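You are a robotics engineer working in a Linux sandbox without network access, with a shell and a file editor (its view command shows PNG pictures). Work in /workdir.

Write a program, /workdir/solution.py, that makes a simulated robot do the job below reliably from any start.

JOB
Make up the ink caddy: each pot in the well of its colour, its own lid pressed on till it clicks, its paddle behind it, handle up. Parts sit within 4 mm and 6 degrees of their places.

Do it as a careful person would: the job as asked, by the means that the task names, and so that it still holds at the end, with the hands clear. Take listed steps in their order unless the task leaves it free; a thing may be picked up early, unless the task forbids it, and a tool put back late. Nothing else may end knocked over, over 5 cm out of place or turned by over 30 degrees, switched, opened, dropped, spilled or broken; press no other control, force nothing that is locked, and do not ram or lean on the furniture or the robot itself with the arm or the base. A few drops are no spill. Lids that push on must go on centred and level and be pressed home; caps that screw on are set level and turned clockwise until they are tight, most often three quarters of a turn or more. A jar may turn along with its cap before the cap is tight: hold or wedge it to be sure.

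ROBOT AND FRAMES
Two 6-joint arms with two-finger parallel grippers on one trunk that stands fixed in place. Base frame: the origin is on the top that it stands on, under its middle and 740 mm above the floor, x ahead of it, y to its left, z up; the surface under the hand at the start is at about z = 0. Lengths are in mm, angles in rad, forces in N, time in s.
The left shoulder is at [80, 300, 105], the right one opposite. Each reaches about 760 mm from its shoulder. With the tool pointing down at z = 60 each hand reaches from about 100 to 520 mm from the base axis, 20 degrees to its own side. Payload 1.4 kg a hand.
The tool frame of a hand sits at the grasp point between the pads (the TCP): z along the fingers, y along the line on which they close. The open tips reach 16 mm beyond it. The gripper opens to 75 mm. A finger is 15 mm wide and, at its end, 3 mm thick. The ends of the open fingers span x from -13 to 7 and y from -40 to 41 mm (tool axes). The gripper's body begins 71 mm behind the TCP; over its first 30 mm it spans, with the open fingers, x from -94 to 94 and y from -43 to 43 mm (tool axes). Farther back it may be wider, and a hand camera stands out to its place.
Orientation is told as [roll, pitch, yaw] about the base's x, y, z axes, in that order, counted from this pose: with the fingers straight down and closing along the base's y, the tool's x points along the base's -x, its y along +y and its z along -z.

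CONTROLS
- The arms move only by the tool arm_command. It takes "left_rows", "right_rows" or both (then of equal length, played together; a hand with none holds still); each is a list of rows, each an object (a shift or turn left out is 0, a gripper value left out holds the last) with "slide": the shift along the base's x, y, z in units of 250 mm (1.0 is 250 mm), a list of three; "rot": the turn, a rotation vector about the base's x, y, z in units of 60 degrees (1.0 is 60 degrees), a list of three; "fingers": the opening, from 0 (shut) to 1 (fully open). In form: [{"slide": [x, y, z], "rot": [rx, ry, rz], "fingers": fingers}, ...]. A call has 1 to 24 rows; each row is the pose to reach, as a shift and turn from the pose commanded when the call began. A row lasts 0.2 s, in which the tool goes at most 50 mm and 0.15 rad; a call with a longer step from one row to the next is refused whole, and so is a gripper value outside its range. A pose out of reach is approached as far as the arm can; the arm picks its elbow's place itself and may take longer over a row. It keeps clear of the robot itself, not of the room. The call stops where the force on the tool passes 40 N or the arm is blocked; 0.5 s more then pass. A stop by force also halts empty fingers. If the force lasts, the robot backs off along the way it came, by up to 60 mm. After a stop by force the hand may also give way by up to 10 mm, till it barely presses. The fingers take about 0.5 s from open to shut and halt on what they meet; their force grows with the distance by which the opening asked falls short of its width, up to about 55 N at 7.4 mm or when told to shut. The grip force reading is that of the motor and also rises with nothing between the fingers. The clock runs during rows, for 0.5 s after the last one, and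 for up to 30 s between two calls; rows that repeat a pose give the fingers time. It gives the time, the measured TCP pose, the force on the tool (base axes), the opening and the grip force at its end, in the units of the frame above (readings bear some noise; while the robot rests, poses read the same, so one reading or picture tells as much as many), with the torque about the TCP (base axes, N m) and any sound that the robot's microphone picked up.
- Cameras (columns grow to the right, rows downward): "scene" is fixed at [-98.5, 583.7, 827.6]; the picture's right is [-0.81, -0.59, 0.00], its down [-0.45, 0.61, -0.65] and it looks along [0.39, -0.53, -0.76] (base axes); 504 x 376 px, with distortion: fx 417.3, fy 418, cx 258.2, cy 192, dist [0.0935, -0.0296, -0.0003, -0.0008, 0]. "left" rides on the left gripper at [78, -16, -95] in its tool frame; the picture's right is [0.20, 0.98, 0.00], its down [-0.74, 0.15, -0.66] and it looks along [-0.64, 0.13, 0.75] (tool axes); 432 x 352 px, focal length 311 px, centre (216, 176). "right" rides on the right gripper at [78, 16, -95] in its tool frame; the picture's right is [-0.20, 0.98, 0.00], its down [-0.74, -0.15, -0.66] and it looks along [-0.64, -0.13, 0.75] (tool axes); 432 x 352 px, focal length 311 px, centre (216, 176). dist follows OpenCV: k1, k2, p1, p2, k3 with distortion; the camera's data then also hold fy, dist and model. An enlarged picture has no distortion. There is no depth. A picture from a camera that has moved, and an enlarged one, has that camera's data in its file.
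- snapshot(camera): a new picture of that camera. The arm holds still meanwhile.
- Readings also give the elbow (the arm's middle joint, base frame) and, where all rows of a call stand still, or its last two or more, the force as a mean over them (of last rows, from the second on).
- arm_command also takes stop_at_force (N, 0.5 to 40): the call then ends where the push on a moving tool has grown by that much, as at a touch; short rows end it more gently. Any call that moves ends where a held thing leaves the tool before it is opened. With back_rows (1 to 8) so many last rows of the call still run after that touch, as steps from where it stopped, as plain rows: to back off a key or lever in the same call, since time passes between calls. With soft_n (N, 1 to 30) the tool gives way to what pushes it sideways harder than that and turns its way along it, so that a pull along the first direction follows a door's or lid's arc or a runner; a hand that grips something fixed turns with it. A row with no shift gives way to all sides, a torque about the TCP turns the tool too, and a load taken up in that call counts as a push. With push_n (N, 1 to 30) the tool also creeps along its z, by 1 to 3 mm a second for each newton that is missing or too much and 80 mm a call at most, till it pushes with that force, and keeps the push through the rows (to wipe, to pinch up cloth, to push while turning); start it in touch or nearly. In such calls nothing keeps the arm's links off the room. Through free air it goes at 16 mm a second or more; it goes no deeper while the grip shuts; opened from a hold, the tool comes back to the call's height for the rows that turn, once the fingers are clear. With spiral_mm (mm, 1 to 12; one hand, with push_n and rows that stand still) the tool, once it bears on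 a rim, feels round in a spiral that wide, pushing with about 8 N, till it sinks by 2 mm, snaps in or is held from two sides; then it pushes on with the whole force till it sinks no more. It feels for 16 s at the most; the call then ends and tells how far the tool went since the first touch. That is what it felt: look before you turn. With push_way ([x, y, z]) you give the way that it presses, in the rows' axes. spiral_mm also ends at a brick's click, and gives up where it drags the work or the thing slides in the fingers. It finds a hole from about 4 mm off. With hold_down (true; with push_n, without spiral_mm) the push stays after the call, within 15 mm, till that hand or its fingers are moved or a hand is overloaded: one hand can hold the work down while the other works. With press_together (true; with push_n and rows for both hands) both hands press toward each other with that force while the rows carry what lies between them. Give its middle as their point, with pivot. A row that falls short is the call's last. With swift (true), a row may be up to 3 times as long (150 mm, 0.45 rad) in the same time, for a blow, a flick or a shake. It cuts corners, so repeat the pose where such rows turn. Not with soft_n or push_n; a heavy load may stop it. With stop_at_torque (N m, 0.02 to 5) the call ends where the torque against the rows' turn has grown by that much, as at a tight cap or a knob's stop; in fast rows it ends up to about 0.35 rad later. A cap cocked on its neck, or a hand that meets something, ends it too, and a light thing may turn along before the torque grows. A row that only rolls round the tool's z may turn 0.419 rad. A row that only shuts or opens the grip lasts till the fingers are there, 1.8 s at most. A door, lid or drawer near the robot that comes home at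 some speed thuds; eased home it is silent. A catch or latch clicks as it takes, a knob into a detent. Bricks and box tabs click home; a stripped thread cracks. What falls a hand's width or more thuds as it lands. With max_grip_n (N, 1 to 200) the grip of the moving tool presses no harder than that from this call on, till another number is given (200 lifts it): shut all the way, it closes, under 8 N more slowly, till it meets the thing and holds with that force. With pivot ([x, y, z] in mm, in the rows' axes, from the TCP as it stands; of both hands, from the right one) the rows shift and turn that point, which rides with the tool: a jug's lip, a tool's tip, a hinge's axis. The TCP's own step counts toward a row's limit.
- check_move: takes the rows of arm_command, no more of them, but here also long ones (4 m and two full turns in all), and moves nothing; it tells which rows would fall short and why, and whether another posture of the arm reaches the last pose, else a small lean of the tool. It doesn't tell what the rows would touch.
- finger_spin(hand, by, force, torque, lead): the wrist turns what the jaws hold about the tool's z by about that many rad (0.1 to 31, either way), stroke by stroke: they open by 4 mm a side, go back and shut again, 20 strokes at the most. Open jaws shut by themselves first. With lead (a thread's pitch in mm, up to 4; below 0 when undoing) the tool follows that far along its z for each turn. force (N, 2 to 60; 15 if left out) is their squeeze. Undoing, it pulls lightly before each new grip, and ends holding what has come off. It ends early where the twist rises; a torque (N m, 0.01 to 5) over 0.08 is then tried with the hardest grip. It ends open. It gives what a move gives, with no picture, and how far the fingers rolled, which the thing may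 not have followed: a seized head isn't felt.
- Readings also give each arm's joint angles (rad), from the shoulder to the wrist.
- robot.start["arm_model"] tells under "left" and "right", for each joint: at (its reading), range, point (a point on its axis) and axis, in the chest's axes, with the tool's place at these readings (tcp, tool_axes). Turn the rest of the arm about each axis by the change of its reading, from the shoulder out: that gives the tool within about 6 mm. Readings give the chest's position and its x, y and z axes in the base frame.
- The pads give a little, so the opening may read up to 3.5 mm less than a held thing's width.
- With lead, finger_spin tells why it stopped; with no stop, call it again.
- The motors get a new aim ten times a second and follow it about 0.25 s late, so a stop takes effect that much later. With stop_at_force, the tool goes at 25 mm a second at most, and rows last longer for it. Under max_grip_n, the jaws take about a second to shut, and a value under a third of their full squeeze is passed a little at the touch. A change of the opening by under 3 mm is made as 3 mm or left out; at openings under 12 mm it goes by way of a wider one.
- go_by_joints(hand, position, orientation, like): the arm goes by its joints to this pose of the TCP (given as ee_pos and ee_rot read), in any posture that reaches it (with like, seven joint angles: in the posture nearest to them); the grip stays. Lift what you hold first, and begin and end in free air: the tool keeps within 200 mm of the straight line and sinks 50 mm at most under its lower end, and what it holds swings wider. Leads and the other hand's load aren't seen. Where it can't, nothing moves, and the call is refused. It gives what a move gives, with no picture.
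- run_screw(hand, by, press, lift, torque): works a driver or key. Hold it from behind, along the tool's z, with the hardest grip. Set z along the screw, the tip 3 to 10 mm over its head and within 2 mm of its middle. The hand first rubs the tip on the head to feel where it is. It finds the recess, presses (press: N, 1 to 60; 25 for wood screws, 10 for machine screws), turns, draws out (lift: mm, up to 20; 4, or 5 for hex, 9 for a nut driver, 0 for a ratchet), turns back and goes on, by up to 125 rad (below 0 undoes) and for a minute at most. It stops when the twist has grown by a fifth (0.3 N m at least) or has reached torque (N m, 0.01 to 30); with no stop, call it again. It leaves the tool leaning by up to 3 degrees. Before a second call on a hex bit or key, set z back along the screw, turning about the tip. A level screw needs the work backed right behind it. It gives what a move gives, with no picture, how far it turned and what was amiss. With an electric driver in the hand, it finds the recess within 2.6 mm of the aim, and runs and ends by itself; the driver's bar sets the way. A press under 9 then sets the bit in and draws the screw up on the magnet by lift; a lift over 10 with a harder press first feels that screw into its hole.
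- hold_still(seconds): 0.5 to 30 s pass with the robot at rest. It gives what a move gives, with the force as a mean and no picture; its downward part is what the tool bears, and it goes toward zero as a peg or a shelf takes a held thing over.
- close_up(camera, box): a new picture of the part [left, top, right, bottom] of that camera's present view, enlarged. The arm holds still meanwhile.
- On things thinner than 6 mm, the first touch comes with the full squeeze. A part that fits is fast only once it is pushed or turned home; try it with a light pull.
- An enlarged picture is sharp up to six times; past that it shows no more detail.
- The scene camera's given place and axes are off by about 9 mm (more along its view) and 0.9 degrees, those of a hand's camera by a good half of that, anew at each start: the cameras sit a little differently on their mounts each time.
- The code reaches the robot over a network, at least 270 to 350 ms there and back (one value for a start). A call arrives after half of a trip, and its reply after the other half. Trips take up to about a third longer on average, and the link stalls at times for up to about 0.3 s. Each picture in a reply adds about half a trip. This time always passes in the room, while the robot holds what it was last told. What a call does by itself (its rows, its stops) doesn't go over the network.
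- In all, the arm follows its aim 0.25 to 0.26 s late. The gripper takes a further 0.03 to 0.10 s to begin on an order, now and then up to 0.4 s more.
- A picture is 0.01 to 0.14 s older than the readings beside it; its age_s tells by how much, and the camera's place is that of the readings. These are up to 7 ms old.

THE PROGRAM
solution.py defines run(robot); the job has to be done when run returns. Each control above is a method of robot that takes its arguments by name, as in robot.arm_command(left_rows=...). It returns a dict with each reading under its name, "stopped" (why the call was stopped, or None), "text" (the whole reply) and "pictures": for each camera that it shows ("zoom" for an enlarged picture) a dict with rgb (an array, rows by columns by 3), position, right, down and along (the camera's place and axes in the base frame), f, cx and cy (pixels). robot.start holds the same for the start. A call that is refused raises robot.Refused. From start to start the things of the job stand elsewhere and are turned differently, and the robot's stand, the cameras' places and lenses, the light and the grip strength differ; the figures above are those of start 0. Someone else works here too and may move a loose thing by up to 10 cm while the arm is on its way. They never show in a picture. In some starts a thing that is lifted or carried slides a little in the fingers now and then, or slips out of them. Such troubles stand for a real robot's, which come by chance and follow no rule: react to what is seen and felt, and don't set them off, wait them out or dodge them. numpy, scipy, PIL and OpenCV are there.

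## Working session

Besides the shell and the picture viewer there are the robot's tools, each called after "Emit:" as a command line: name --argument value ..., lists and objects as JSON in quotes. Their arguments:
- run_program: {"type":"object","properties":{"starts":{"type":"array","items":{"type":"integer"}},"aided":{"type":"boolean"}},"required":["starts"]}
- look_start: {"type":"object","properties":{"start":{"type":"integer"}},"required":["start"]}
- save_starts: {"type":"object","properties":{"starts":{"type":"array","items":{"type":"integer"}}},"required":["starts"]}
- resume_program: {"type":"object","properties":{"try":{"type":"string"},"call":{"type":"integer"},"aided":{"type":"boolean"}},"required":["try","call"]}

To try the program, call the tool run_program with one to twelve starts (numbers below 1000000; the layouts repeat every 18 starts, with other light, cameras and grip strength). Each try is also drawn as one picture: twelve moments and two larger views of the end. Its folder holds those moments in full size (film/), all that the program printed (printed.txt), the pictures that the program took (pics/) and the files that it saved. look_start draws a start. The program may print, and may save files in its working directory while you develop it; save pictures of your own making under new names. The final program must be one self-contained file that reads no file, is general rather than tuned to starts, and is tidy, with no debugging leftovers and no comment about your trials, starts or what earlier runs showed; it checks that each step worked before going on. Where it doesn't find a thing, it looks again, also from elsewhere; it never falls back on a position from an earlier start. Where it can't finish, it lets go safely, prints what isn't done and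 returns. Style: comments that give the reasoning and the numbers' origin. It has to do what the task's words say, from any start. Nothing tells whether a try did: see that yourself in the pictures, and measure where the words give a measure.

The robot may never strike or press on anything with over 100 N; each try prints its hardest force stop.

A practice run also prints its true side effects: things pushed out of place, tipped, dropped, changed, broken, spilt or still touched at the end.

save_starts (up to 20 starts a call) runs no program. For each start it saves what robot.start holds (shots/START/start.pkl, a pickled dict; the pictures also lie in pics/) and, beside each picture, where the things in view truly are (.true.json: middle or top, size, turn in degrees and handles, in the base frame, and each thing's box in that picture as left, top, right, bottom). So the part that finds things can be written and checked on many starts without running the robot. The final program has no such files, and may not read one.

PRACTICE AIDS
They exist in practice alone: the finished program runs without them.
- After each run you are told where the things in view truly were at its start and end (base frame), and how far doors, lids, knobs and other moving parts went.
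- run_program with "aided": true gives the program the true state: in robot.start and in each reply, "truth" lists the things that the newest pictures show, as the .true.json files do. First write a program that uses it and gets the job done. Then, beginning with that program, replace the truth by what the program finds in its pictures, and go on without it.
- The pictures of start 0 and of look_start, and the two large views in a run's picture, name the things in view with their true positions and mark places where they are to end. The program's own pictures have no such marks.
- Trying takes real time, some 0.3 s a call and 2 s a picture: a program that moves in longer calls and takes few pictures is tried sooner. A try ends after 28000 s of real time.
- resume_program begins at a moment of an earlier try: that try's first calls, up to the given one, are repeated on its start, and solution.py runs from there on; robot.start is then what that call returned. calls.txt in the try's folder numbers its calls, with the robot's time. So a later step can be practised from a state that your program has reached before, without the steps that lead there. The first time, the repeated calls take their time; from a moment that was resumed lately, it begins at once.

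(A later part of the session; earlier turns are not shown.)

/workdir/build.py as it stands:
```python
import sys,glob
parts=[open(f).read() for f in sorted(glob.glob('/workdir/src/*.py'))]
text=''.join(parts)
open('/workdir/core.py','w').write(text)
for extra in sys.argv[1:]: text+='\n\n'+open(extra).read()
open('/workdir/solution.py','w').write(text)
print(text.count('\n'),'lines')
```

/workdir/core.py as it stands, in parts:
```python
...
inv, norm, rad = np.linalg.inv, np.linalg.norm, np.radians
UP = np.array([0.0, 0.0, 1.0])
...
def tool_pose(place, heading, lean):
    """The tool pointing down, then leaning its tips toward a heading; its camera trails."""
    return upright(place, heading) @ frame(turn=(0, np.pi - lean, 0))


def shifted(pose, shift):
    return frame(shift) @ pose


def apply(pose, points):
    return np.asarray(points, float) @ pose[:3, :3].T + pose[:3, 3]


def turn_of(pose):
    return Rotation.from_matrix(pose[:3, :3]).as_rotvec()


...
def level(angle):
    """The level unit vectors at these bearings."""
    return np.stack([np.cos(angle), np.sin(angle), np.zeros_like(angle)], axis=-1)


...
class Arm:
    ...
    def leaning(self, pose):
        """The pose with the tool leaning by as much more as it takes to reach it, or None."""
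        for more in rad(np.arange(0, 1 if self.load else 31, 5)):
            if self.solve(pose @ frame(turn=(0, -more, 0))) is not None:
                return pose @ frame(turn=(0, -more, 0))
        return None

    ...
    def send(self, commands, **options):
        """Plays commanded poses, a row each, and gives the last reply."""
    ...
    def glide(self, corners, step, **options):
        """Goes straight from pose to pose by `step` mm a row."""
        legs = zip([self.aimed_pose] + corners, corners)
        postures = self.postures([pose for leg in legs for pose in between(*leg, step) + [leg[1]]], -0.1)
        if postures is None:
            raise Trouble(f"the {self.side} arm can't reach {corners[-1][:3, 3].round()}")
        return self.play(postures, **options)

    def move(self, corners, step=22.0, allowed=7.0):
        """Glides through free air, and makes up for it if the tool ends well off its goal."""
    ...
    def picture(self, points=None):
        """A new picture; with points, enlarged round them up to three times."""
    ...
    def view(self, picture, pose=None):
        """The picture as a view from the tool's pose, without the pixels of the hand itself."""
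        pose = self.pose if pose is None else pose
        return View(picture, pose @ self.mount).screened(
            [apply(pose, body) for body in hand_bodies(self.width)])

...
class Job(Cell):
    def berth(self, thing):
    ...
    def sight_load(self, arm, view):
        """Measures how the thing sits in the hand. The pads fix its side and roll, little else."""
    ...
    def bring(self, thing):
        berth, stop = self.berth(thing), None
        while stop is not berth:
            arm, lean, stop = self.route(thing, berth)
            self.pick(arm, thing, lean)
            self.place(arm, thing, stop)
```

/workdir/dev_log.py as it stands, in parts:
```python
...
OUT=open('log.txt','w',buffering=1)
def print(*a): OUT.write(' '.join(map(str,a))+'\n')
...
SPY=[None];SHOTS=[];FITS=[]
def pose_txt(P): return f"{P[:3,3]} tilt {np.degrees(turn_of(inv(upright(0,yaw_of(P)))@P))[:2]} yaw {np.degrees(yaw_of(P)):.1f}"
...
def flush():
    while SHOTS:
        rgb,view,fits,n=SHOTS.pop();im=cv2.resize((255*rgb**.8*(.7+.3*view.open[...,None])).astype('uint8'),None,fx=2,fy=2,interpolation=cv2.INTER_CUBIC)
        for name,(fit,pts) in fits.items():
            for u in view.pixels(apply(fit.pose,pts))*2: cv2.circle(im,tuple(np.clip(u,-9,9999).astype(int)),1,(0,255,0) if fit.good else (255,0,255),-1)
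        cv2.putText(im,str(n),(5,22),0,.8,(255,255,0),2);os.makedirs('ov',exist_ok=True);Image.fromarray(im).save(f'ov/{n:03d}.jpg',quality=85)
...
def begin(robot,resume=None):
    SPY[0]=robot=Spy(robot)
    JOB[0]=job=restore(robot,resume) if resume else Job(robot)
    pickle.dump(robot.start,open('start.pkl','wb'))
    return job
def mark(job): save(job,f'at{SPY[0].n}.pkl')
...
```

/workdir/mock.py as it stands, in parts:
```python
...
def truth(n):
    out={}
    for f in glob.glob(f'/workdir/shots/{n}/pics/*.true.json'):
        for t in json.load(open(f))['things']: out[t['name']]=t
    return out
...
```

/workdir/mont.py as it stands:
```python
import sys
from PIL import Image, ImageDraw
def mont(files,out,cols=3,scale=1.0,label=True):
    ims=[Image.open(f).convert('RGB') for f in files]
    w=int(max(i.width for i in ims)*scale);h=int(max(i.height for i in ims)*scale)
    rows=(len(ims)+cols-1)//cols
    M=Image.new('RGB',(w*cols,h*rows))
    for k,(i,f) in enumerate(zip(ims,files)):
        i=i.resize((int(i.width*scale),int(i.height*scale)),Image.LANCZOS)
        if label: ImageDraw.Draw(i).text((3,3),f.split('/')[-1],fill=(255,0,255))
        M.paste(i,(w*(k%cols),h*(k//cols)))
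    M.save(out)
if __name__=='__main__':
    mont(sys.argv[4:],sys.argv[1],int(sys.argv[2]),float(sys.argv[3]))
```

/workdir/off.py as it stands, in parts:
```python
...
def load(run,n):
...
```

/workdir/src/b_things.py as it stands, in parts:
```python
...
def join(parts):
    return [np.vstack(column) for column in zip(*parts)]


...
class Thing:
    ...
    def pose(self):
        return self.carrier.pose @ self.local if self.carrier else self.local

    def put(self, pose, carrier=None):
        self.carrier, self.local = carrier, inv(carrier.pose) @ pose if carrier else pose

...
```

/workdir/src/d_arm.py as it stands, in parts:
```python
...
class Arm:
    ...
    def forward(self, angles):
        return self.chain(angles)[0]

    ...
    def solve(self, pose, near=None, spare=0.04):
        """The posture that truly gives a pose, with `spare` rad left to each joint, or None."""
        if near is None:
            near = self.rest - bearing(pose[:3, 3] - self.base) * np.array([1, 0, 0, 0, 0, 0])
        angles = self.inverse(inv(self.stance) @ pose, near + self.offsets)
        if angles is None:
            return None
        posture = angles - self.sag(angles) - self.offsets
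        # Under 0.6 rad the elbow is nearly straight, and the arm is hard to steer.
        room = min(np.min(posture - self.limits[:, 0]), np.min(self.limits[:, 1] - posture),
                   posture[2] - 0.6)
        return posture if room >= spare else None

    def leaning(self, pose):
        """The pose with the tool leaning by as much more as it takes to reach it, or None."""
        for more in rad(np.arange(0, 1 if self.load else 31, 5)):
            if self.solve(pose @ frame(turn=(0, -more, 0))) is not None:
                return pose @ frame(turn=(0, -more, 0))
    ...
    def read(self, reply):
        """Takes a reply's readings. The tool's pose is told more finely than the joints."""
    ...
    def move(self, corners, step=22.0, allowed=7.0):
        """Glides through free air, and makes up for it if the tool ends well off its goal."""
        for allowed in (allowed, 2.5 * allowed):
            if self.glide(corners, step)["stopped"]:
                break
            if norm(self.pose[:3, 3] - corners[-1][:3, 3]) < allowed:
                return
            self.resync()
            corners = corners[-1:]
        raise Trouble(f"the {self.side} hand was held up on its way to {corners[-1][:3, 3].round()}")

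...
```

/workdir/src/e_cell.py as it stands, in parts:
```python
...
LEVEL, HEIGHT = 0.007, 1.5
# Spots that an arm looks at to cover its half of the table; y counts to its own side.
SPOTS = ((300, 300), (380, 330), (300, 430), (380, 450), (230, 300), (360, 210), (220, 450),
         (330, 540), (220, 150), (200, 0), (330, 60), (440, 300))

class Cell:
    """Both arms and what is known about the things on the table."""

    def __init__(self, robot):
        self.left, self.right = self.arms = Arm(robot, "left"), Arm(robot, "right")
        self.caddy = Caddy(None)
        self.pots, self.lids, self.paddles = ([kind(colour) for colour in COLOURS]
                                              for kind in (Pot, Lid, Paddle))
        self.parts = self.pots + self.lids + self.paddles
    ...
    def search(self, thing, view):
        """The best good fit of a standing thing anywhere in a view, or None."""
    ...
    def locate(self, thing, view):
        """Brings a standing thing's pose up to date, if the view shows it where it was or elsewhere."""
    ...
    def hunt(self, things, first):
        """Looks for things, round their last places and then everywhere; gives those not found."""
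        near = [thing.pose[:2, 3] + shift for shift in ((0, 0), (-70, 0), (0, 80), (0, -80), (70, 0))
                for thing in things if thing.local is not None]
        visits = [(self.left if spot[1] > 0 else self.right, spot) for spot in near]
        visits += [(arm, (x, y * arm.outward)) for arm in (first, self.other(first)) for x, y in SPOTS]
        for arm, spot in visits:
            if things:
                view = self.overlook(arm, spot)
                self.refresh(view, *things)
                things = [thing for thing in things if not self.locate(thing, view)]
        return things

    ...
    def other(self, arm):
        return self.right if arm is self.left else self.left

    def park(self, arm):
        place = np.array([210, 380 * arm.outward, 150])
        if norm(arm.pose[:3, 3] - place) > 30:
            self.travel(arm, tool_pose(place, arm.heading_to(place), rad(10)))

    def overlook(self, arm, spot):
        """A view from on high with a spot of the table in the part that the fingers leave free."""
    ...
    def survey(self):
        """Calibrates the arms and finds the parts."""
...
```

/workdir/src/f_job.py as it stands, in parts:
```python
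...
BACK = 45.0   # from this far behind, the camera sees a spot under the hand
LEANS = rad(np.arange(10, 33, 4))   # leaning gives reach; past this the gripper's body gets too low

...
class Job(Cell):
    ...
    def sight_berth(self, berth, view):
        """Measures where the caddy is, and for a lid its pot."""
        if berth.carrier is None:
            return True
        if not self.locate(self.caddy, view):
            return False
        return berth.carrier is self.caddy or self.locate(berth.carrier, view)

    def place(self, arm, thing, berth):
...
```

Emit:
resume_program --try "014_start0" --call 191

```text
start 0: the program ran to its end; ended at 484 s after 45 calls; force stops 0; side effects: caddy lid blue is still touched; picture: runs/015_start0/film.png
truly, at the start (base frame, mm): ink caddy middle [354.0, -8.0, 25.0], turned -99.0 degrees; blue ink pot middle [398.0, 354.0, 35.0], turned -106.0 degrees; blue ink paddle middle [412.0, -366.0, 59.0], turned -90.0 degrees; yellow ink pot middle [295.0, 430.0, 35.0], turned -106.0 degrees; yellow ink paddle middle [411.0, -228.0, 59.0], turned -90.0 degrees; red ink pot middle [404.0, 430.0, 35.0], turned -106.0 degrees; red ink paddle middle [411.0, -319.0, 59.0], turned -90.0 degrees; white ink pot middle [363.0, 286.0, 35.0], turned -106.0 degrees; white ink paddle middle [412.0, -412.0, 59.0], turned -90.0 degrees; black ink pot middle [270.0, 344.0, 35.0], turned -106.0 degrees; black ink paddle middle [411.0, -274.0, 59.0], turned -90.0 degrees; blue pot lid middle [330.0, -398.0, 16.0], turned -90.0 degrees; yellow pot lid middle [330.0, -242.0, 16.0], turned -90.0 degrees; red pot lid middle [238.0, -287.0, 16.0], turned -63.0 degrees; white pot lid middle [330.0, -320.0,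 16.0], turned -90.0 degrees; black pot lid middle [250.0, -360.0, 16.0], turned -90.0 degrees
truly, at the end (base frame, mm): ink caddy middle [348.0, 467.0, 32.0], turned -30.0 degrees; blue ink pot middle [384.0, 547.0, 35.0], turned -128.0 degrees; blue ink paddle middle [412.0, -366.0, 59.0], turned -90.0 degrees; yellow ink pot middle [273.0, 614.0, 35.0], turned -110.0 degrees; yellow ink paddle middle [411.0, -228.0, 59.0], turned -90.0 degrees; red ink pot middle [384.0, 608.0, 35.0], turned -112.0 degrees; red ink paddle middle [411.0, -320.0, 59.0], turned -90.0 degrees; white ink pot middle [347.0, 579.0, 35.0], turned -135.0 degrees; white ink paddle middle [412.0, -412.0, 59.0], turned -90.0 degrees; black ink pot middle [451.0, 391.0, 45.0], turned -107.0 degrees; black ink paddle middle [411.0, -273.0, 59.0], turned -90.0 degrees; blue pot lid middle [361.0, -43.0, 141.0], turned -28.0 degrees; yellow pot lid middle [330.0, -242.0, 16.0], turned -90.0 degrees; red pot lid middle [238.0, -287.0, 16.0], turned -63.0 degrees; white pot lid middle [330.0, -320.0, 16.0], turned -90.0 degrees; black pot lid middle [250.0, -360.0, 16.0], turned -90.0 degrees
```

```bash
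cd /workdir; cut -c1-260 runs/015_start0/log.txt | head -90
```

```text
hunt # 217 missing [] ['blue paddle [ 404.6 -361.6    8.1]', 'yellow paddle [ 398.6 -228.8    8.3]', 'red paddle [ 394.4 -318.     9.7]', 'white paddle [ 400.1 -408.5    9. ]', 'black paddle [ 404.8 -271.9    8.2]']
== blue lid #217 right 22 direct [352.2 124.7  51.2]
  grip #222 0.0 -> 49.0 55.0 at [ 311.7 -393.8   26.5]
  load #226 [33 0.94 r0.65 v0.65 s0.1] in hand [ 0.3 -0.2 19.6] [329.6  90.5  83.2] tilt [ 0.5 -1.2] yaw 55.9
  berth False [19 0.22 r0.00 v0.14 s0.2] [352.2 124.7  51.2] tilt [0. 0.] yaw 18.8
Traceback (most recent call last):
  File "solution.py", line 1278, in run
    job.bring(lid);mark(job)
    ~~~~~~~~~^^^^^
  File "solution.py", line 1181, in bring
    self.place(arm, thing, stop)
    ~~~~~~~~~~^^^^^^^^^^^^^^^^^^
  File "solution.py", line 1145, in place
    self.find_caddy(arm)
    ~~~~~~~~~~~~~~~^^^^^
  File "solution.py", line 933, in find_caddy
    raise Trouble(f"the {arm.side} camera doesn't find the caddy")
<run_path>.Trouble: the right camera doesn't find the caddy
```

View /workdir/runs/015_start0/film.png

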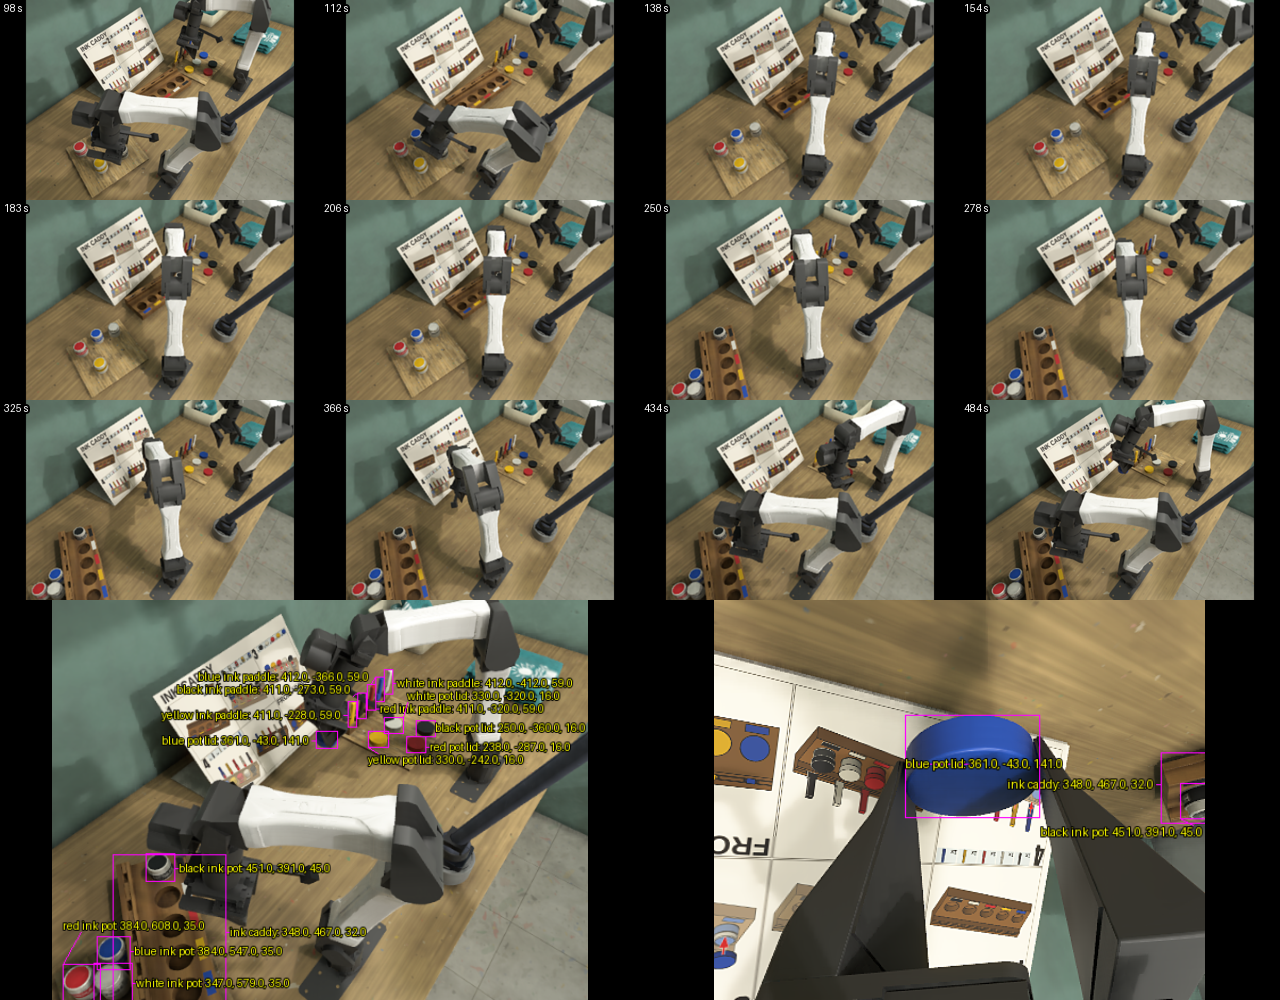

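```bash
cd /workdir; diff <(head -191 runs/014_start0/calls.txt) <(head -191 runs/015_start0/calls.txt) | head -20; diff <(head -67 runs/013_start0/calls.txt) <(head -67 runs/014_start0/calls.txt) | head; sed -n 189,196p runs/015_start0/calls.txt; ls runs/015_start0 runs/015_start0/film
```

```text
93,191c93,191
< 93 179.0 s arm_command
< 94 183.2 s arm_command
< 95 183.6 s snapshot
< 96 186.5 s arm_command
< 97 186.9 s snapshot
< 98 189.6 s arm_command
< 99 192.3 s arm_command
< 100 194.9 s arm_command
< 101 197.6 s arm_command
< 102 200.2 s arm_command
< 103 200.5 s snapshot
< 104 203.5 s arm_command
< 105 206.2 s arm_command
< 106 208.8 s arm_command
< 107 211.5 s arm_command
< 108 214.1 s arm_command
< 109 214.4 s snapshot
< 110 218.2 s arm_command
< 111 218.5 s snapshot
57,67c57,67
< 57 103.0 s arm_command
< 58 105.2 s arm_command
< 59 105.5 s snapshot
< 60 108.4 s arm_command
< 61 110.4 s arm_command
< 62 111.7 s arm_command
< 63 113.3 s arm_command
< 64 114.8 s arm_command
< 65 117.0 s arm_command
189 388.9 s snapshot
190 390.9 s arm_command
191 393.0 s arm_command
192 398.8 s arm_command
193 400.6 s arm_command
194 403.1 s arm_command
195 403.4 s snapshot
196 405.6 s arm_command
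runs/015_start0:
at217.pkl
calls.txt
film
film.png
log.txt
ov
pics
printed.txt
solution.py
start.pkl
views

runs/015_start0/film:
00_98s.png
01_112s.png
02_138s.png
03_154s.png
04_183s.png
05_206s.png
06_250s.png
07_278s.png
08_325s.png
09_366s.png
10_434s.png
11_484s.png
```

```bash
cd /workdir; paste <(sed -n 86,100p runs/014_start0/calls.txt) <(sed -n 86,100p runs/015_start0/calls.txt); ls runs/015_start0/pics | head; cat runs/015_start0/printed.txt | head -5; python3 mont.py pics/m.png 2 1.0 runs/015_start0/film/04_183s.png runs/015_start0/film/05_206s.png
```

```text
86 162.3 s arm_command	86 162.3 s arm_command
87 168.0 s arm_command	87 168.0 s arm_command
88 168.3 s snapshot	88 168.3 s snapshot
89 171.2 s arm_command	89 171.2 s arm_command
90 173.2 s arm_command	90 173.2 s arm_command
91 175.3 s arm_command	91 175.3 s arm_command
92 176.8 s arm_command	92 176.8 s arm_command
93 179.0 s arm_command	93 178.8 s arm_command
94 183.2 s arm_command	94 183.0 s arm_command
95 183.6 s snapshot	95 183.3 s snapshot
96 186.5 s arm_command	96 186.3 s arm_command
97 186.9 s snapshot	97 186.6 s snapshot
98 189.6 s arm_command	98 189.4 s arm_command
99 192.3 s arm_command	99 192.0 s arm_command
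100 194.9 s arm_command	100 194.7 s arm_command
236_right.json
236_right.png
238_right.json
238_right.png
240_right.json
240_right.png
243_right.json
243_right.png
245_right.json
245_right.png
```

View /workdir/pics/m.png

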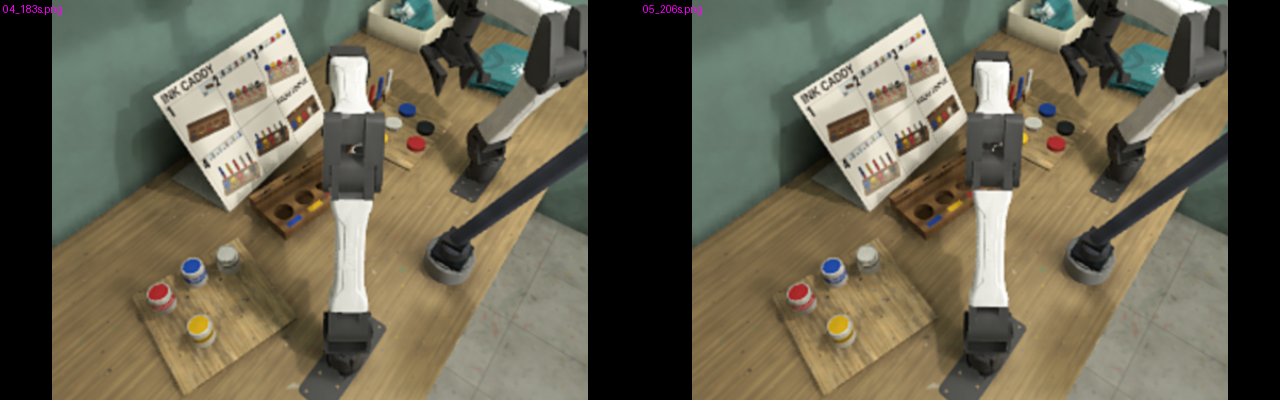

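```bash
cd /workdir; cat > dev2.py <<'EOF'
def run(robot):
    job=begin(robot)
    try:
        job.survey();mark(job)
        rel=job.release
        def release(arm,berth):
            print('seated',job.seated)
            if isinstance(arm.load,Lid) and berth.carrier:
                SPY[0].loud=True;mark(job)
                if arm.load.colour=='red':
                    r=arm.send([arm.command]*10,push_n=20,push_way=[0,0,-1]);print(r['text']);print(pose_txt(arm.load.pose))
                else:
                    for k in range(7):
                        r=arm.glide([shifted(arm.aimed_pose,-4*UP)],2);print('   ',pose_txt(arm.load.pose),r[arm.side+'_torque'])
                job.sight_load(arm,arm.view(arm.picture()))
            rel(arm,berth);SPY[0].loud=False
        job.release=release
        for k in (2,3):
            for t in (job.pots[k],job.lids[k],job.paddles[k]):
                job.bring(t);mark(job)
        job.overlook(job.right,job.berth(job.pots[2]).pose[:2,3])
    except Exception: traceback.print_exc(file=OUT)
    flush()
EOF
python3 build.py dev_log.py dev2.py
```

```text
1285 lines
```

Emit:
run_program --starts '[1]'

```text
start 1: the program ran to its end; ended at 261 s after 141 calls; force stops 0; side effects: caddy lid red is still touched; picture: runs/016_start1/film.png
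truly, at the start (base frame, mm): ink caddy middle [308.0, -19.0, 25.0], turned -90.0 degrees; blue ink pot middle [383.0, 342.0, 35.0], turned -73.0 degrees; blue ink paddle middle [412.0, -366.0, 59.0], turned -90.0 degrees; yellow ink pot middle [234.0, 358.0, 35.0], turned 33.0 degrees; yellow ink paddle middle [412.0, -228.0, 59.0], turned -90.0 degrees; red ink pot middle [336.0, 408.0, 35.0], turned -46.0 degrees; red ink paddle middle [412.0, -320.0, 59.0], turned -90.0 degrees; white ink pot middle [391.0, 266.0, 35.0], turned -73.0 degrees; white ink paddle middle [415.0, -412.0, 59.0], turned -90.0 degrees; black ink pot middle [281.0, 264.0, 35.0], turned -73.0 degrees; black ink paddle middle [412.0, -273.0, 59.0], turned -90.0 degrees; blue pot lid middle [331.0, -398.0, 16.0], turned -90.0 degrees; yellow pot lid middle [331.0, -242.0, 16.0], turned -90.0 degrees; red pot lid middle [251.0, -280.0, 16.0], turned -90.0 degrees; white pot lid middle [331.0, -320.0, 16.0], turned -90.0 degrees; black pot lid middle [242.0, -379.0, 16.0], turned -23.0 degrees
truly, at the end (base frame, mm): ink caddy middle [308.0, -19.0, 25.0], turned -90.0 degrees; blue ink pot middle [383.0, 342.0, 35.0], turned -73.0 degrees; yellow ink pot middle [234.0, 358.0, 35.0], turned 33.0 degrees; yellow ink paddle middle [412.0, -228.0, 59.0], turned -90.0 degrees; red ink pot middle [293.0, -17.0, 40.0], turned -118.0 degrees; white ink pot middle [391.0, 266.0, 35.0], turned -73.0 degrees; black ink pot middle [281.0, 264.0, 35.0], turned -73.0 degrees; blue pot lid middle [331.0, -398.0, 16.0], turned -90.0 degrees; yellow pot lid middle [331.0, -242.0, 16.0], turned -90.0 degrees; red pot lid middle [273.0, -85.0, 135.0], turned -51.0 degrees; white pot lid middle [331.0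, -320.0, 16.0], turned -90.0 degrees; black pot lid middle [242.0, -379.0, 16.0], turned -23.0 degrees; pot board middle [311.0, 320.0, 5.0], turned -73.0 degrees; lid board middle [326.0, -320.0, 19.0], turned -90.0 degrees; caddy leaflet middle [577.0, -22.0, 133.0], turned -89.0 degrees
```

```bash
cd /workdir; cut -c1-260 runs/016_start1/log.txt | head -150
```

```text
calib left [0.6 0.8 0.9 0.8 0.8 0.8 0.5] [ 0.  -0.7 -0.7 -2.5 -0.3  2.4] [ 69.4 -16.3 -92.6] z 1.8 [318.5 -20.1   0. ] tilt [0. 0.] yaw -90.2 # 19
hunt # 29 missing [] ['blue pot [392.6 338.1   6.9]', 'yellow pot [245.  355.2   7.2]', 'red pot [347.4 404.8   9.1]', 'white pot [391.9 262.9   7.7]', 'black pot [299.  260.    0.3]']
calib right [0.6 0.8 0.2 0.6 0.5 0.8 0.9] [ 0.  -0.4 -0.2  4.5  2.2 -0. ] [ 84.7  19.2 -93.6] z -1.8 [291.6 -24.5   0. ] tilt [0. 0.] yaw -90.3 # 46
hunt # 95 missing ['white paddle'] ['blue paddle [ 424.9 -369.5    8.7]', 'yellow paddle [ 417.7 -231.4    8.4]', 'red paddle [ 413.6 -323.2    9.1]', 'black paddle [ 425.  -276.6    9.3]', 'blue lid [ 339.9 -401.     8.3]', 'yellow lid [ 340.6 -246.5    8.3]'
== red pot #95 left 10 direct [303.5 -20.1  14. ]
  grip #101 0.0 -> 43.7 59.1 at [348.7 406.6  54.1]
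  load #105 [93 0.80 r0.28 v0.77 s0.1] in hand [ 9.6  0.2 42.3] [273.2  18.6  74.8] tilt [0.1 1.4] yaw -52.6
  berth True [222 0.90 r0.31 v0.41 s0.2] [302.5 -21.2  14.3] tilt [-0.1  0.1] yaw -0.4
  load #107 [96 0.83 r0.38 v0.77 s0.0] in hand [ 9.6  0.2 42.4] [298.8 -19.5  38.9] tilt [-0.1  1.1] yaw -52.4
  berth True [194 0.88 r0.25 v0.37 s0.6] [302.9 -21.1  14.8] tilt [-0.1 -0. ] yaw -0.3
  settle #111 [0.2 0.  0.2]
  load #112 [96 0.83 r0.51 v0.77 s0.0] in hand [ 9.6  0.2 42.4] [303.  -21.1  45. ] tilt [ 0.4 -0.1] yaw -52.6
  berth True [198 0.90 r0.21 v0.37 s0.3] [304.5 -19.9  14.4] tilt [-0. -0.] yaw -0.0
  settle #114 [-0.4 -0.1  0. ]
  load #115 [89 0.77 r0.52 v0.77 s0.0] in hand [ 9.6  0.2 42.4] [304.1 -20.   44.4] tilt [0.1 0. ] yaw -52.7
  berth True [192 0.88 r0.21 v0.36 s0.2] [304.3 -20.1  14.3] tilt [-0. -0.] yaw -0.1
  load #117 [65 0.74 r0.41 v0.72 s0.1] in hand [ 9.4  0.2 42.6] [305.5 -18.9  14.4] tilt [ 0.1 -0.2] yaw -52.6
seated [1.2 1.3 0.1]
  grip #118 55.0 -> 54.6 0.1 at [305.8 -20.   57.8]
== red lid #119 right 10 direct [304.3 -20.1  54.3]
  #125 stopped None {'right hand out of reach, approached as far as the arm can': "row 3 (row 3: the arm would meet the robot's body; short by 6.0 mm and 0.0 rad)"}
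  #125 text ["right hand out of reach, approached as far as the arm can: row 3 (row 3: the arm would meet the robot's body; short by 6.0 mm and 0.0 rad)"]
  #126 stopped None {'right hand out of reach, approached as far as the arm can': "row 1 (row 1: the arm would meet the robot's body; short by 6.0 mm and 0.017 rad)"}
  #126 text ["right hand out of reach, approached as far as the arm can: row 1 (row 1: the arm would meet the robot's body; short by 6.0 mm and 0.017 rad)"]
  grip #127 0.0 -> 48.5 58.9 at [ 254.9 -281.7   33. ]
  load #131 [27 0.73 r0.61 v0.69 s0.2] in hand [ 2.1  0.  22.7] [277.4 -53.5  77.5] tilt [-0.8 -0.1] yaw 48.5
  berth False [0 0.00 r0.08 v0.00 s0.0] [302.6 -19.   53.1] tilt [0.1 0.2] yaw 37.4
  load #135 [34 0.89 r0.62 v0.70 s0.3] in hand [ 1.7 -0.3 23.4] [274.9 -54.4  79.7] tilt [-0.4 -0.9] yaw 49.0
  berth False [0 0.00 r0.08 v0.00 s0.0] [303.  -19.5  53. ] tilt [0.1 0.1] yaw 37.3
  load #139 [27 0.73 r0.60 v0.69 s0.3] in hand [ 1.7 -0.2 23.5] [276.  -56.1  80.7] tilt [-0.6  0.1] yaw 48.6
  berth False [0 0.00 r0.08 v0.00 s0.0] [302.7 -19.2  53. ] tilt [0.1 0.1] yaw 37.4
Traceback (most recent call last):
  File "solution.py", line 1282, in run
    job.bring(t);mark(job)
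    ~~~~~~~~~^^^
  File "solution.py", line 1181, in bring
    self.place(arm, thing, stop)
    ~~~~~~~~~~^^^^^^^^^^^^^^^^^^
  File "solution.py", line 1149, in place
    raise Trouble(f"the place for the {thing} isn't seen")
<run_path>.Trouble: the place for the red lid isn't seen
```

```bash
cd /workdir; o=runs/016_start1/ov; ls $o | tr '\n' ' '; python3 mont.py pics/m.png 3 0.6 $o/050.jpg $o/052.jpg $o/054.jpg $o/062.jpg $o/122.jpg $o/131.jpg
```

```text
005.jpg 019.jpg 021.jpg 023.jpg 025.jpg 027.jpg 029.jpg 032.jpg 046.jpg 048.jpg 050.jpg 052.jpg 054.jpg 056.jpg 058.jpg 060.jpg 064.jpg 066.jpg 068.jpg 070.jpg 073.jpg 075.jpg 077.jpg 079.jpg 081.jpg 083.jpg 085.jpg 089.jpg 091.jpg 093.jpg 095.jpg 097.jpg 105.jpg 107.jpg 112.jpg 115.jpg 117.jpg 123.jpg 131.jpg 133.jpg 135.jpg 137.jpg 139.jpg 141.jpg Traceback (most recent call last):
  File "/workdir/mont.py", line 14, in <module>
    mont(sys.argv[4:],sys.argv[1],int(sys.argv[2]),float(sys.argv[3]))
    ~~~~^^^^^^^^^^^^^^^^^^^^^^^^^^^^^^^^^^^^^^^^^^^^^^^^^^^^^^^^^^^^^^
  File "/workdir/mont.py", line 4, in mont
    ims=[Image.open(f).convert('RGB') for f in files]
         ~~~~~~~~~~^^^
    fp = builtins.open(filename, "rb")
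FileNotFoundError: [Errno 2] No such file or directory: 'runs/016_start1/ov/062.jpg'
```

View /workdir/pics/m.png

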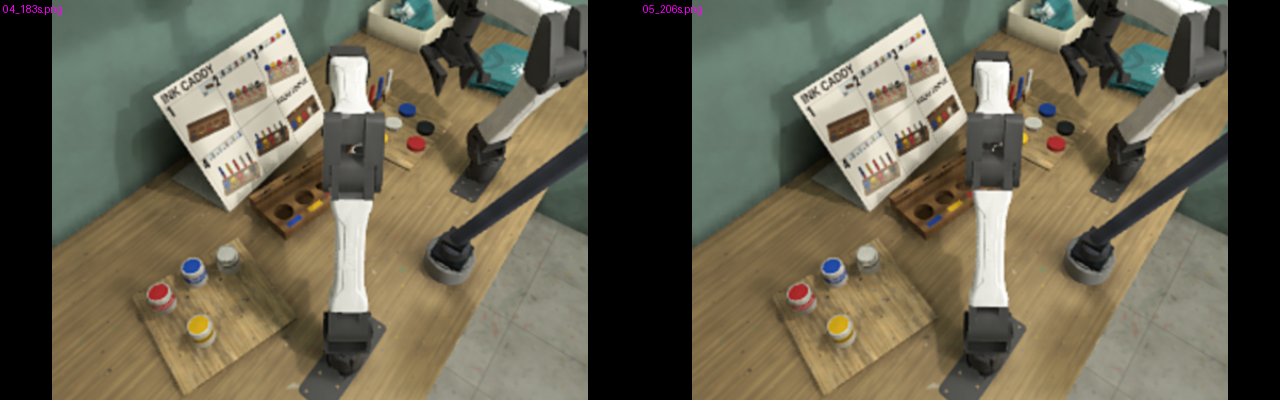

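```bash
cd /workdir; o=runs/016_start1/ov; python3 mont.py pics/m.png 3 0.6 $o/052.jpg $o/054.jpg $o/060.jpg $o/123.jpg $o/131.jpg $o/133.jpg
```

```text
(no output)
```

View /workdir/pics/m.png

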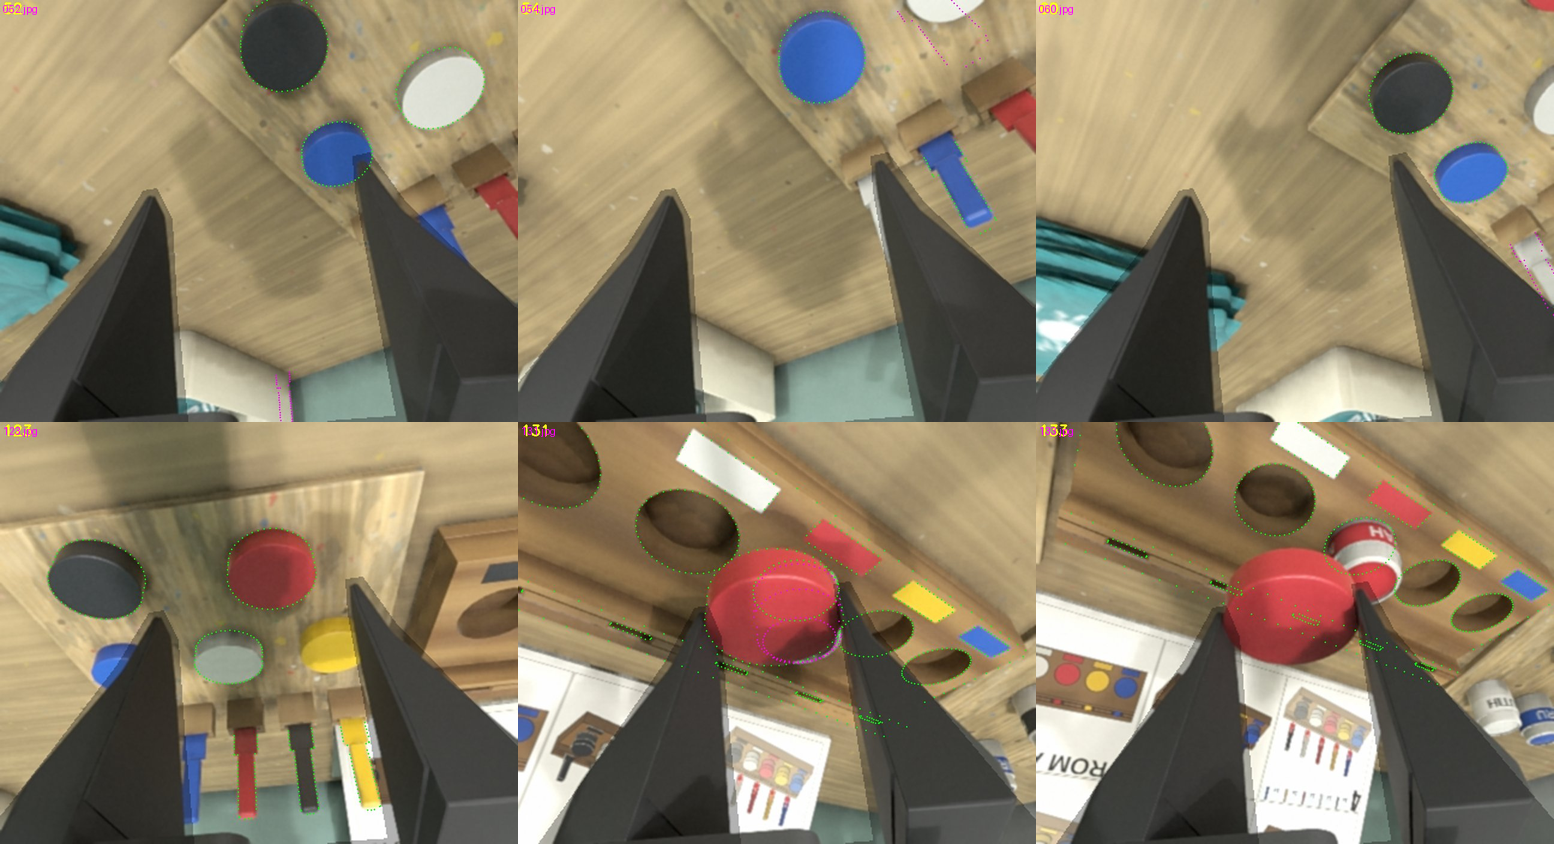

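```bash
cd /workdir; cat > dev3.py <<'EOF'
def run(robot):
    job=begin(robot);a=job.right;out=[]
    for x in job.arms: x.move([x.leaning(shifted(x.pose,30*UP))])
    job.park(job.left);job.park(a)
    for bear,turns in ((0,(0,30,60,-60)),(50,(0,-40,40)),(-50,(0,40))):
      for turn in turns:
        for lean in (0,10,20,30):
          for z in (25,55,100,150):
            P=[tool_pose(a.base+r*level(rad(bear))+z*UP,rad(bear+turn),rad(lean)) for r in range(300,60,-10)]
            rows=[{"slide": ((p[:3, 3] - a.command[:3, 3]) / 250).tolist(),"rot": (turn_of(p @ inv(a.command)) / rad(60)).tolist()} for p in P]
            try: t=robot.check_move(right_rows=rows)['text']
            except robot.Refused as e: t='REFUSED '+str(e)
            out.append((bear,turn,lean,z,t))
    pickle.dump(out,open('probe.pkl','wb'))
EOF
python3 build.py dev_log.py dev3.py
```

```text
1276 lines
```

Emit:
run_program --starts '[1]'

```text
start 1: the program ran to its end; ended at 59 s after 148 calls; force stops 0; side effects: none; picture: runs/017_start1/film.png
truly, at the start (base frame, mm): ink caddy middle [308.0, -19.0, 25.0], turned -90.0 degrees; blue ink pot middle [383.0, 342.0, 35.0], turned -73.0 degrees; blue ink paddle middle [412.0, -366.0, 59.0], turned -90.0 degrees; yellow ink pot middle [234.0, 358.0, 35.0], turned 33.0 degrees; yellow ink paddle middle [412.0, -228.0, 59.0], turned -90.0 degrees; red ink pot middle [336.0, 408.0, 35.0], turned -46.0 degrees; red ink paddle middle [412.0, -320.0, 59.0], turned -90.0 degrees; white ink pot middle [391.0, 266.0, 35.0], turned -73.0 degrees; white ink paddle middle [415.0, -412.0, 59.0], turned -90.0 degrees; black ink pot middle [281.0, 264.0, 35.0], turned -73.0 degrees; black ink paddle middle [412.0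, -273.0, 59.0], turned -90.0 degrees; blue pot lid middle [331.0, -398.0, 16.0], turned -90.0 degrees; yellow pot lid middle [331.0, -242.0, 16.0], turned -90.0 degrees; red pot lid middle [251.0, -280.0, 16.0], turned -90.0 degrees; white pot lid middle [331.0, -320.0, 16.0], turned -90.0 degrees; black pot lid middle [242.0, -379.0, 16.0], turned -23.0 degrees
truly, at the end (base frame, mm): ink caddy middle [308.0, -19.0, 25.0], turned -90.0 degrees; blue ink pot middle [383.0, 342.0, 35.0], turned -73.0 degrees; blue ink paddle middle [412.0, -366.0, 59.0], turned -90.0 degrees; yellow ink pot middle [234.0, 358.0, 35.0], turned 33.0 degrees; yellow ink paddle middle [412.0, -228.0, 59.0], turned -90.0 degrees; red ink pot middle [336.0, 408.0, 35.0], turned -46.0 degrees; red ink paddle middle [412.0, -320.0, 59.0], turned -90.0 degrees; white ink pot middle [391.0, 266.0, 35.0], turned -73.0 degrees; white ink paddle middle [415.0, -412.0, 59.0], turned -90.0 degrees; black ink pot middle [281.0, 264.0, 35.0], turned -73.0 degrees; black ink paddle middle [412.0, -273.0, 59.0], turned -90.0 degrees; blue pot lid middle [331.0, -398.0, 16.0], turned -90.0 degrees; yellow pot lid middle [331.0, -242.0, 16.0], turned -90.0 degrees; red pot lid middle [251.0, -280.0, 16.0], turned -90.0 degrees; white pot lid middle [331.0, -320.0, 16.0], turned -90.0 degrees; black pot lid middle [242.0, -379.0, 16.0], turned -23.0 degrees
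```

```bash
cd /workdir; python3 - <<'EOF'
import pickle
o=pickle.load(open('runs/017_start1/probe.pkl','rb'))
for x in (o[4],o[15],o[70]): print(x[:4],x[4][:900],'\n')
EOF
```

```text
(0, 0, 10, 25) right hand would fall short: row 13, 14, 15, 16, 17, 18, 19, 20, 21, 22, 23, 24 (row 13: the arm would meet the robot's body; short by 4.0 mm and 0.0 rad; no clear posture reaches the last pose from here) 

(0, 0, 30, 150) every row is in reach 

(50, 0, 10, 100) right hand would fall short: row 19, 20, 21, 22, 23, 24 (row 19: the arm would meet the robot's body; short by 6.0 mm and 0.0 rad; no clear posture reaches the last pose from here; it does with the tool turned by [-0.157, -0.192, -0.052] rad about the base axes) 
```

```bash
cd /workdir; cat > probe1.py <<'EOF'
import pickle,re,collections
from mock import *
o=pickle.load(open('runs/017_start1/probe.pkl','rb'))
tab=collections.defaultdict(list);lim=[]
for b,t,l,z,txt in o:
    m=re.search(r'\(row (\d+): ([^;]*);',txt)
    r=None if not m else 310-10*int(m[1])
    tab[b,t].append('  -' if not m else f"{r}{'' if 'body' in m[2] else '*'}")
    if m and 'body' in m[2]: lim.append((b,t,l,z,r))
for k,v in tab.items(): print(k,' | '.join(' '.join(v[i:i+4]) for i in range(0,16,4)))
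print({re.search(r'\(row (\d+): ([^;]*);',x[4])[2] for x in o if 'short' in x[4]})
for b,t,l,z,r in lim[::3]:
    P=tool_pose(r*level(rad(b))+z*UP,rad(b+t),rad(l));c=apply(P,(78,16,-95));print((b,t,l,z),r,'cam',c.round(),round(norm(c[:2])))
EOF
python3 probe1.py | head -50
```

```text
(0, 0) 150 140 100 90* | 180 160 120 70* | 190 190 150   - | 200 200 180   -
(0, 30) 150 140 80 100* | 160 150 90 70* | 170 160 120 70* | 160 180 140 80*
(0, 60) 110 110 100 110* | 120 120 100 100* | 120 130 110 100* | 130 130 110 120*
(0, -60) 110 110 100 110* | 120 120 100 100* | 130 130 100 100* | 130 130 110 120*
(50, 0) 150 140 100 90* | 180 160 120 70* | 190 190 150   - | 200 200 180   -
(50, -40) 90 90 90 100* | 100 100 90 80* | 110 110 90 80* | 120 120 90 90*
(50, 40) 130 120 90 100* | 140 120 90 80* | 140 130 90 80* | 140 130 90 90*
(-50, 0) 150 140 100 90* | 180 160 120 70* | 190 190 150   - | 200 200 180   -
(-50, 40) 130 120 90 100* | 140 120 90 80* | 130 130 90 80* | 120 130 90 90*
{'joint 4 at its end (1 is at the shoulder)', "the arm would meet the robot's body"}
(0, 0, 0, 25) 150 cam [ 72.  16. 120.] 74
(0, 0, 10, 25) 180 cam [ 87.  16. 105.] 88
(0, 0, 20, 25) 190 cam [84. 16. 88.] 86
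(0, 0, 30, 25) 200 cam [85. 16. 68.] 86
(0, 30, 0, 25) 150 cam [ 74. -25. 120.] 79
(0, 30, 10, 25) 160 cam [ 71. -33. 105.] 78
(0, 30, 20, 25) 170 cam [ 70. -39.  88.] 80
(0, 30, 30, 25) 160 cam [ 52. -44.  68.] 68
(0, 60, 0, 25) 110 cam [ 57. -60. 120.] 83
(0, 60, 10, 25) 120 cam [ 59. -73. 105.] 94
(0, 60, 20, 25) 120 cam [ 53. -84.  88.] 99
(0, 60, 30, 25) 130 cam [ 59. -92.  68.] 109
(0, -60, 0, 25) 110 cam [ 85.  76. 120.] 114
(0, -60, 10, 25) 120 cam [ 87.  89. 105.] 124
(0, -60, 20, 25) 130 cam [ 91. 100.  88.] 135
(0, -60, 30, 25) 130 cam [ 86. 108.  68.] 138
(50, 0, 0, 25) 150 cam [ 34.  65. 120.] 74
(50, 0, 10, 25) 180 cam [ 43.  77. 105.] 88
(50, 0, 20, 25) 190 cam [42. 75. 88.] 86
(50, 0, 30, 25) 200 cam [42. 75. 68.] 86
(50, -40, 0, 25) 90 cam [-22.  71. 120.] 74
(50, -40, 10, 25) 100 cam [-30.  76. 105.] 82
(50, -40, 20, 25) 110 cam [-36.  82.  88.] 89
(50, -40, 30, 25) 120 cam [-39.  88.  68.] 96
(50, 40, 0, 25) 130 cam [ 68.  22. 120.] 71
(50, 40, 10, 25) 140 cam [ 74.  14. 105.] 75
(50, 40, 20, 25) 140 cam [74.  1. 88.] 74
(50, 40, 30, 25) 140 cam [74. -8. 68.] 74
(-50, 0, 0, 25) 150 cam [ 59. -45. 120.] 74
(-50, 0, 10, 25) 180 cam [ 68. -56. 105.] 88
(-50, 0, 20, 25) 190 cam [ 66. -54.  88.] 86
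(-50, 0, 30, 25) 200 cam [ 67. -55.  68.] 86
(-50, 40, 0, 25) 130 cam [ 10. -70. 120.] 71
(-50, 40, 10, 25) 140 cam [  1. -75. 105.] 75
(-50, 40, 20, 25) 130 cam [-18. -65.  88.] 68
(-50, 40, 30, 25) 120 cam [-33. -56.  68.] 65
```

```bash
cd /workdir; python3 - <<'EOF'
s=open('src/d_arm.py').read()
s=s.replace('''                   posture[2] - 0.6)
        return posture if room >= spare else None
''','''                   posture[2] - 0.6)
        # Low down, the robot keeps the camera 90 mm and the wrist 115 mm from the arm's own foot.
        camera, wrist = apply(self.forward(posture), [(78, 0, -95), (0, 0, -100)]) - self.base
        if camera[2] < 200:
            room = min(room, (norm(camera[:2]) - 90) / 300, (norm(wrist[:2]) - 115) / 300)
        return posture if room >= spare else None
''')
s=s.replace("for allowed in (allowed, 2.5 * allowed):","for allowed in (allowed, allowed, 2 * allowed):")
open('src/d_arm.py','w').write(s)
s=open('src/e_cell.py').read()
a=s.index("# Spots that an arm looks");b=s.index("class Cell")
s=s[:a]+'''# An arm covers its half of the table with looks at these distances and bearings from its foot,
# those straight ahead first. They lie so close because the fingers hide much of each picture.
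SWEEP = sorted([(250, turn) for turn in range(-80, 61, 20)] + [(360, turn) for turn in range(-60, 51, 10)],
               key=lambda look: abs(look[1]))


'''+s[b:]
s=s.replace("visits += [(arm, (x, y * arm.outward)) for arm in (first, self.other(first)) for x, y in SPOTS]",
"visits += [(arm, (arm.base + away * level(rad(turn) * arm.outward))[:2])\n                   for arm in (first, self.other(first)) for away, turn in SWEEP]")
open('src/e_cell.py','w').write(s)
s=open('src/f_job.py').read()
s=s.replace("LEANS = rad(np.arange(10, 33, 4))","LEANS = rad([10, 14, 18, 22, 26, 30, 5, 0])")
s=s.replace('''        return berth.carrier is self.caddy or self.locate(berth.carrier, view)
''','''        if berth.carrier is not self.caddy:
            # The lid hides most of its pot, which has less than a millimetre of play in the well.
            pot = berth.carrier
            fit = self.fit(pot, view, pot.pose, (0.8, 0.8, 0.2, 0.003, 0.003, 1e-4), 2)
            if fit.share > 0.6:
                pot.put(fit.pose, self.caddy)
        return True
''')
open('src/f_job.py','w').write(s)
EOF
python3 - <<'EOF'
import sys;sys.path.insert(0,'/workdir')
from mock import *
print(sorted(round(norm(np.array(t['centre'][:2])-(60,300*np.sign(t['centre'][1])))) for n in range(18) for k,t in truth(n).items() if 'lid' in k and 'board' not in k or 'ink pot' in k)[:20])
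EOF
python3 build.py dev_log.py dev2.py
```

```text
[137, 143, 150, 170, 172, 173, 174, 178, 178, 178, 179, 179, 179, 182, 182, 183, 183, 183, 186, 186]
1297 lines
```

Emit:
run_program --starts '[1]'

```text
start 1: the program ran to its end; ended at 148 s after 76 calls; force stops 0; side effects: none; picture: runs/018_start1/film.png
truly, at the start (base frame, mm): ink caddy middle [308.0, -19.0, 25.0], turned -90.0 degrees; blue ink pot middle [383.0, 342.0, 35.0], turned -73.0 degrees; blue ink paddle middle [412.0, -366.0, 59.0], turned -90.0 degrees; yellow ink pot middle [234.0, 358.0, 35.0], turned 33.0 degrees; yellow ink paddle middle [412.0, -228.0, 59.0], turned -90.0 degrees; red ink pot middle [336.0, 408.0, 35.0], turned -46.0 degrees; red ink paddle middle [412.0, -320.0, 59.0], turned -90.0 degrees; white ink pot middle [391.0, 266.0, 35.0], turned -73.0 degrees; white ink paddle middle [415.0, -412.0, 59.0], turned -90.0 degrees; black ink pot middle [281.0, 264.0, 35.0], turned -73.0 degrees; black ink paddle middle [412.0, -273.0, 59.0], turned -90.0 degrees; blue pot lid middle [331.0, -398.0, 16.0], turned -90.0 degrees; yellow pot lid middle [331.0, -242.0, 16.0], turned -90.0 degrees; red pot lid middle [251.0, -280.0, 16.0], turned -90.0 degrees; white pot lid middle [331.0, -320.0, 16.0], turned -90.0 degrees; black pot lid middle [242.0, -379.0, 16.0], turned -23.0 degrees
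truly, at the end (base frame, mm): ink caddy middle [308.0, -19.0, 25.0], turned -90.0 degrees; blue ink paddle middle [412.0, -366.0, 59.0], turned -90.0 degrees; yellow ink pot middle [234.0, 358.0, 35.0], turned 33.0 degrees; yellow ink paddle middle [412.0, -228.0, 59.0], turned -90.0 degrees; red ink pot middle [293.0, -18.0, 40.0], turned -119.0 degrees; red ink paddle middle [412.0, -320.0, 59.0], turned -90.0 degrees; white ink paddle middle [415.0, -412.0, 59.0], turned -90.0 degrees; black ink pot middle [281.0, 264.0, 35.0], turned -73.0 degrees; black ink paddle middle [412.0, -273.0, 59.0], turned -90.0 degrees; blue pot lid middle [331.0, -398.0, 16.0], turned -90.0 degrees; yellow pot lid middle [331.0, -242.0, 16.0], turned -90.0 degrees; red pot lid middle [251.0, -280.0, 16.0], turned -90.0 degrees; white pot lid middle [331.0, -320.0, 16.0], turned -90.0 degrees; black pot lid middle [242.0, -379.0, 16.0], turned -23.0 degrees; pot board middle [311.0, 320.0, 5.0], turned -73.0 degrees; lid board middle [326.0, -320.0, 19.0], turned -90.0 degrees
```

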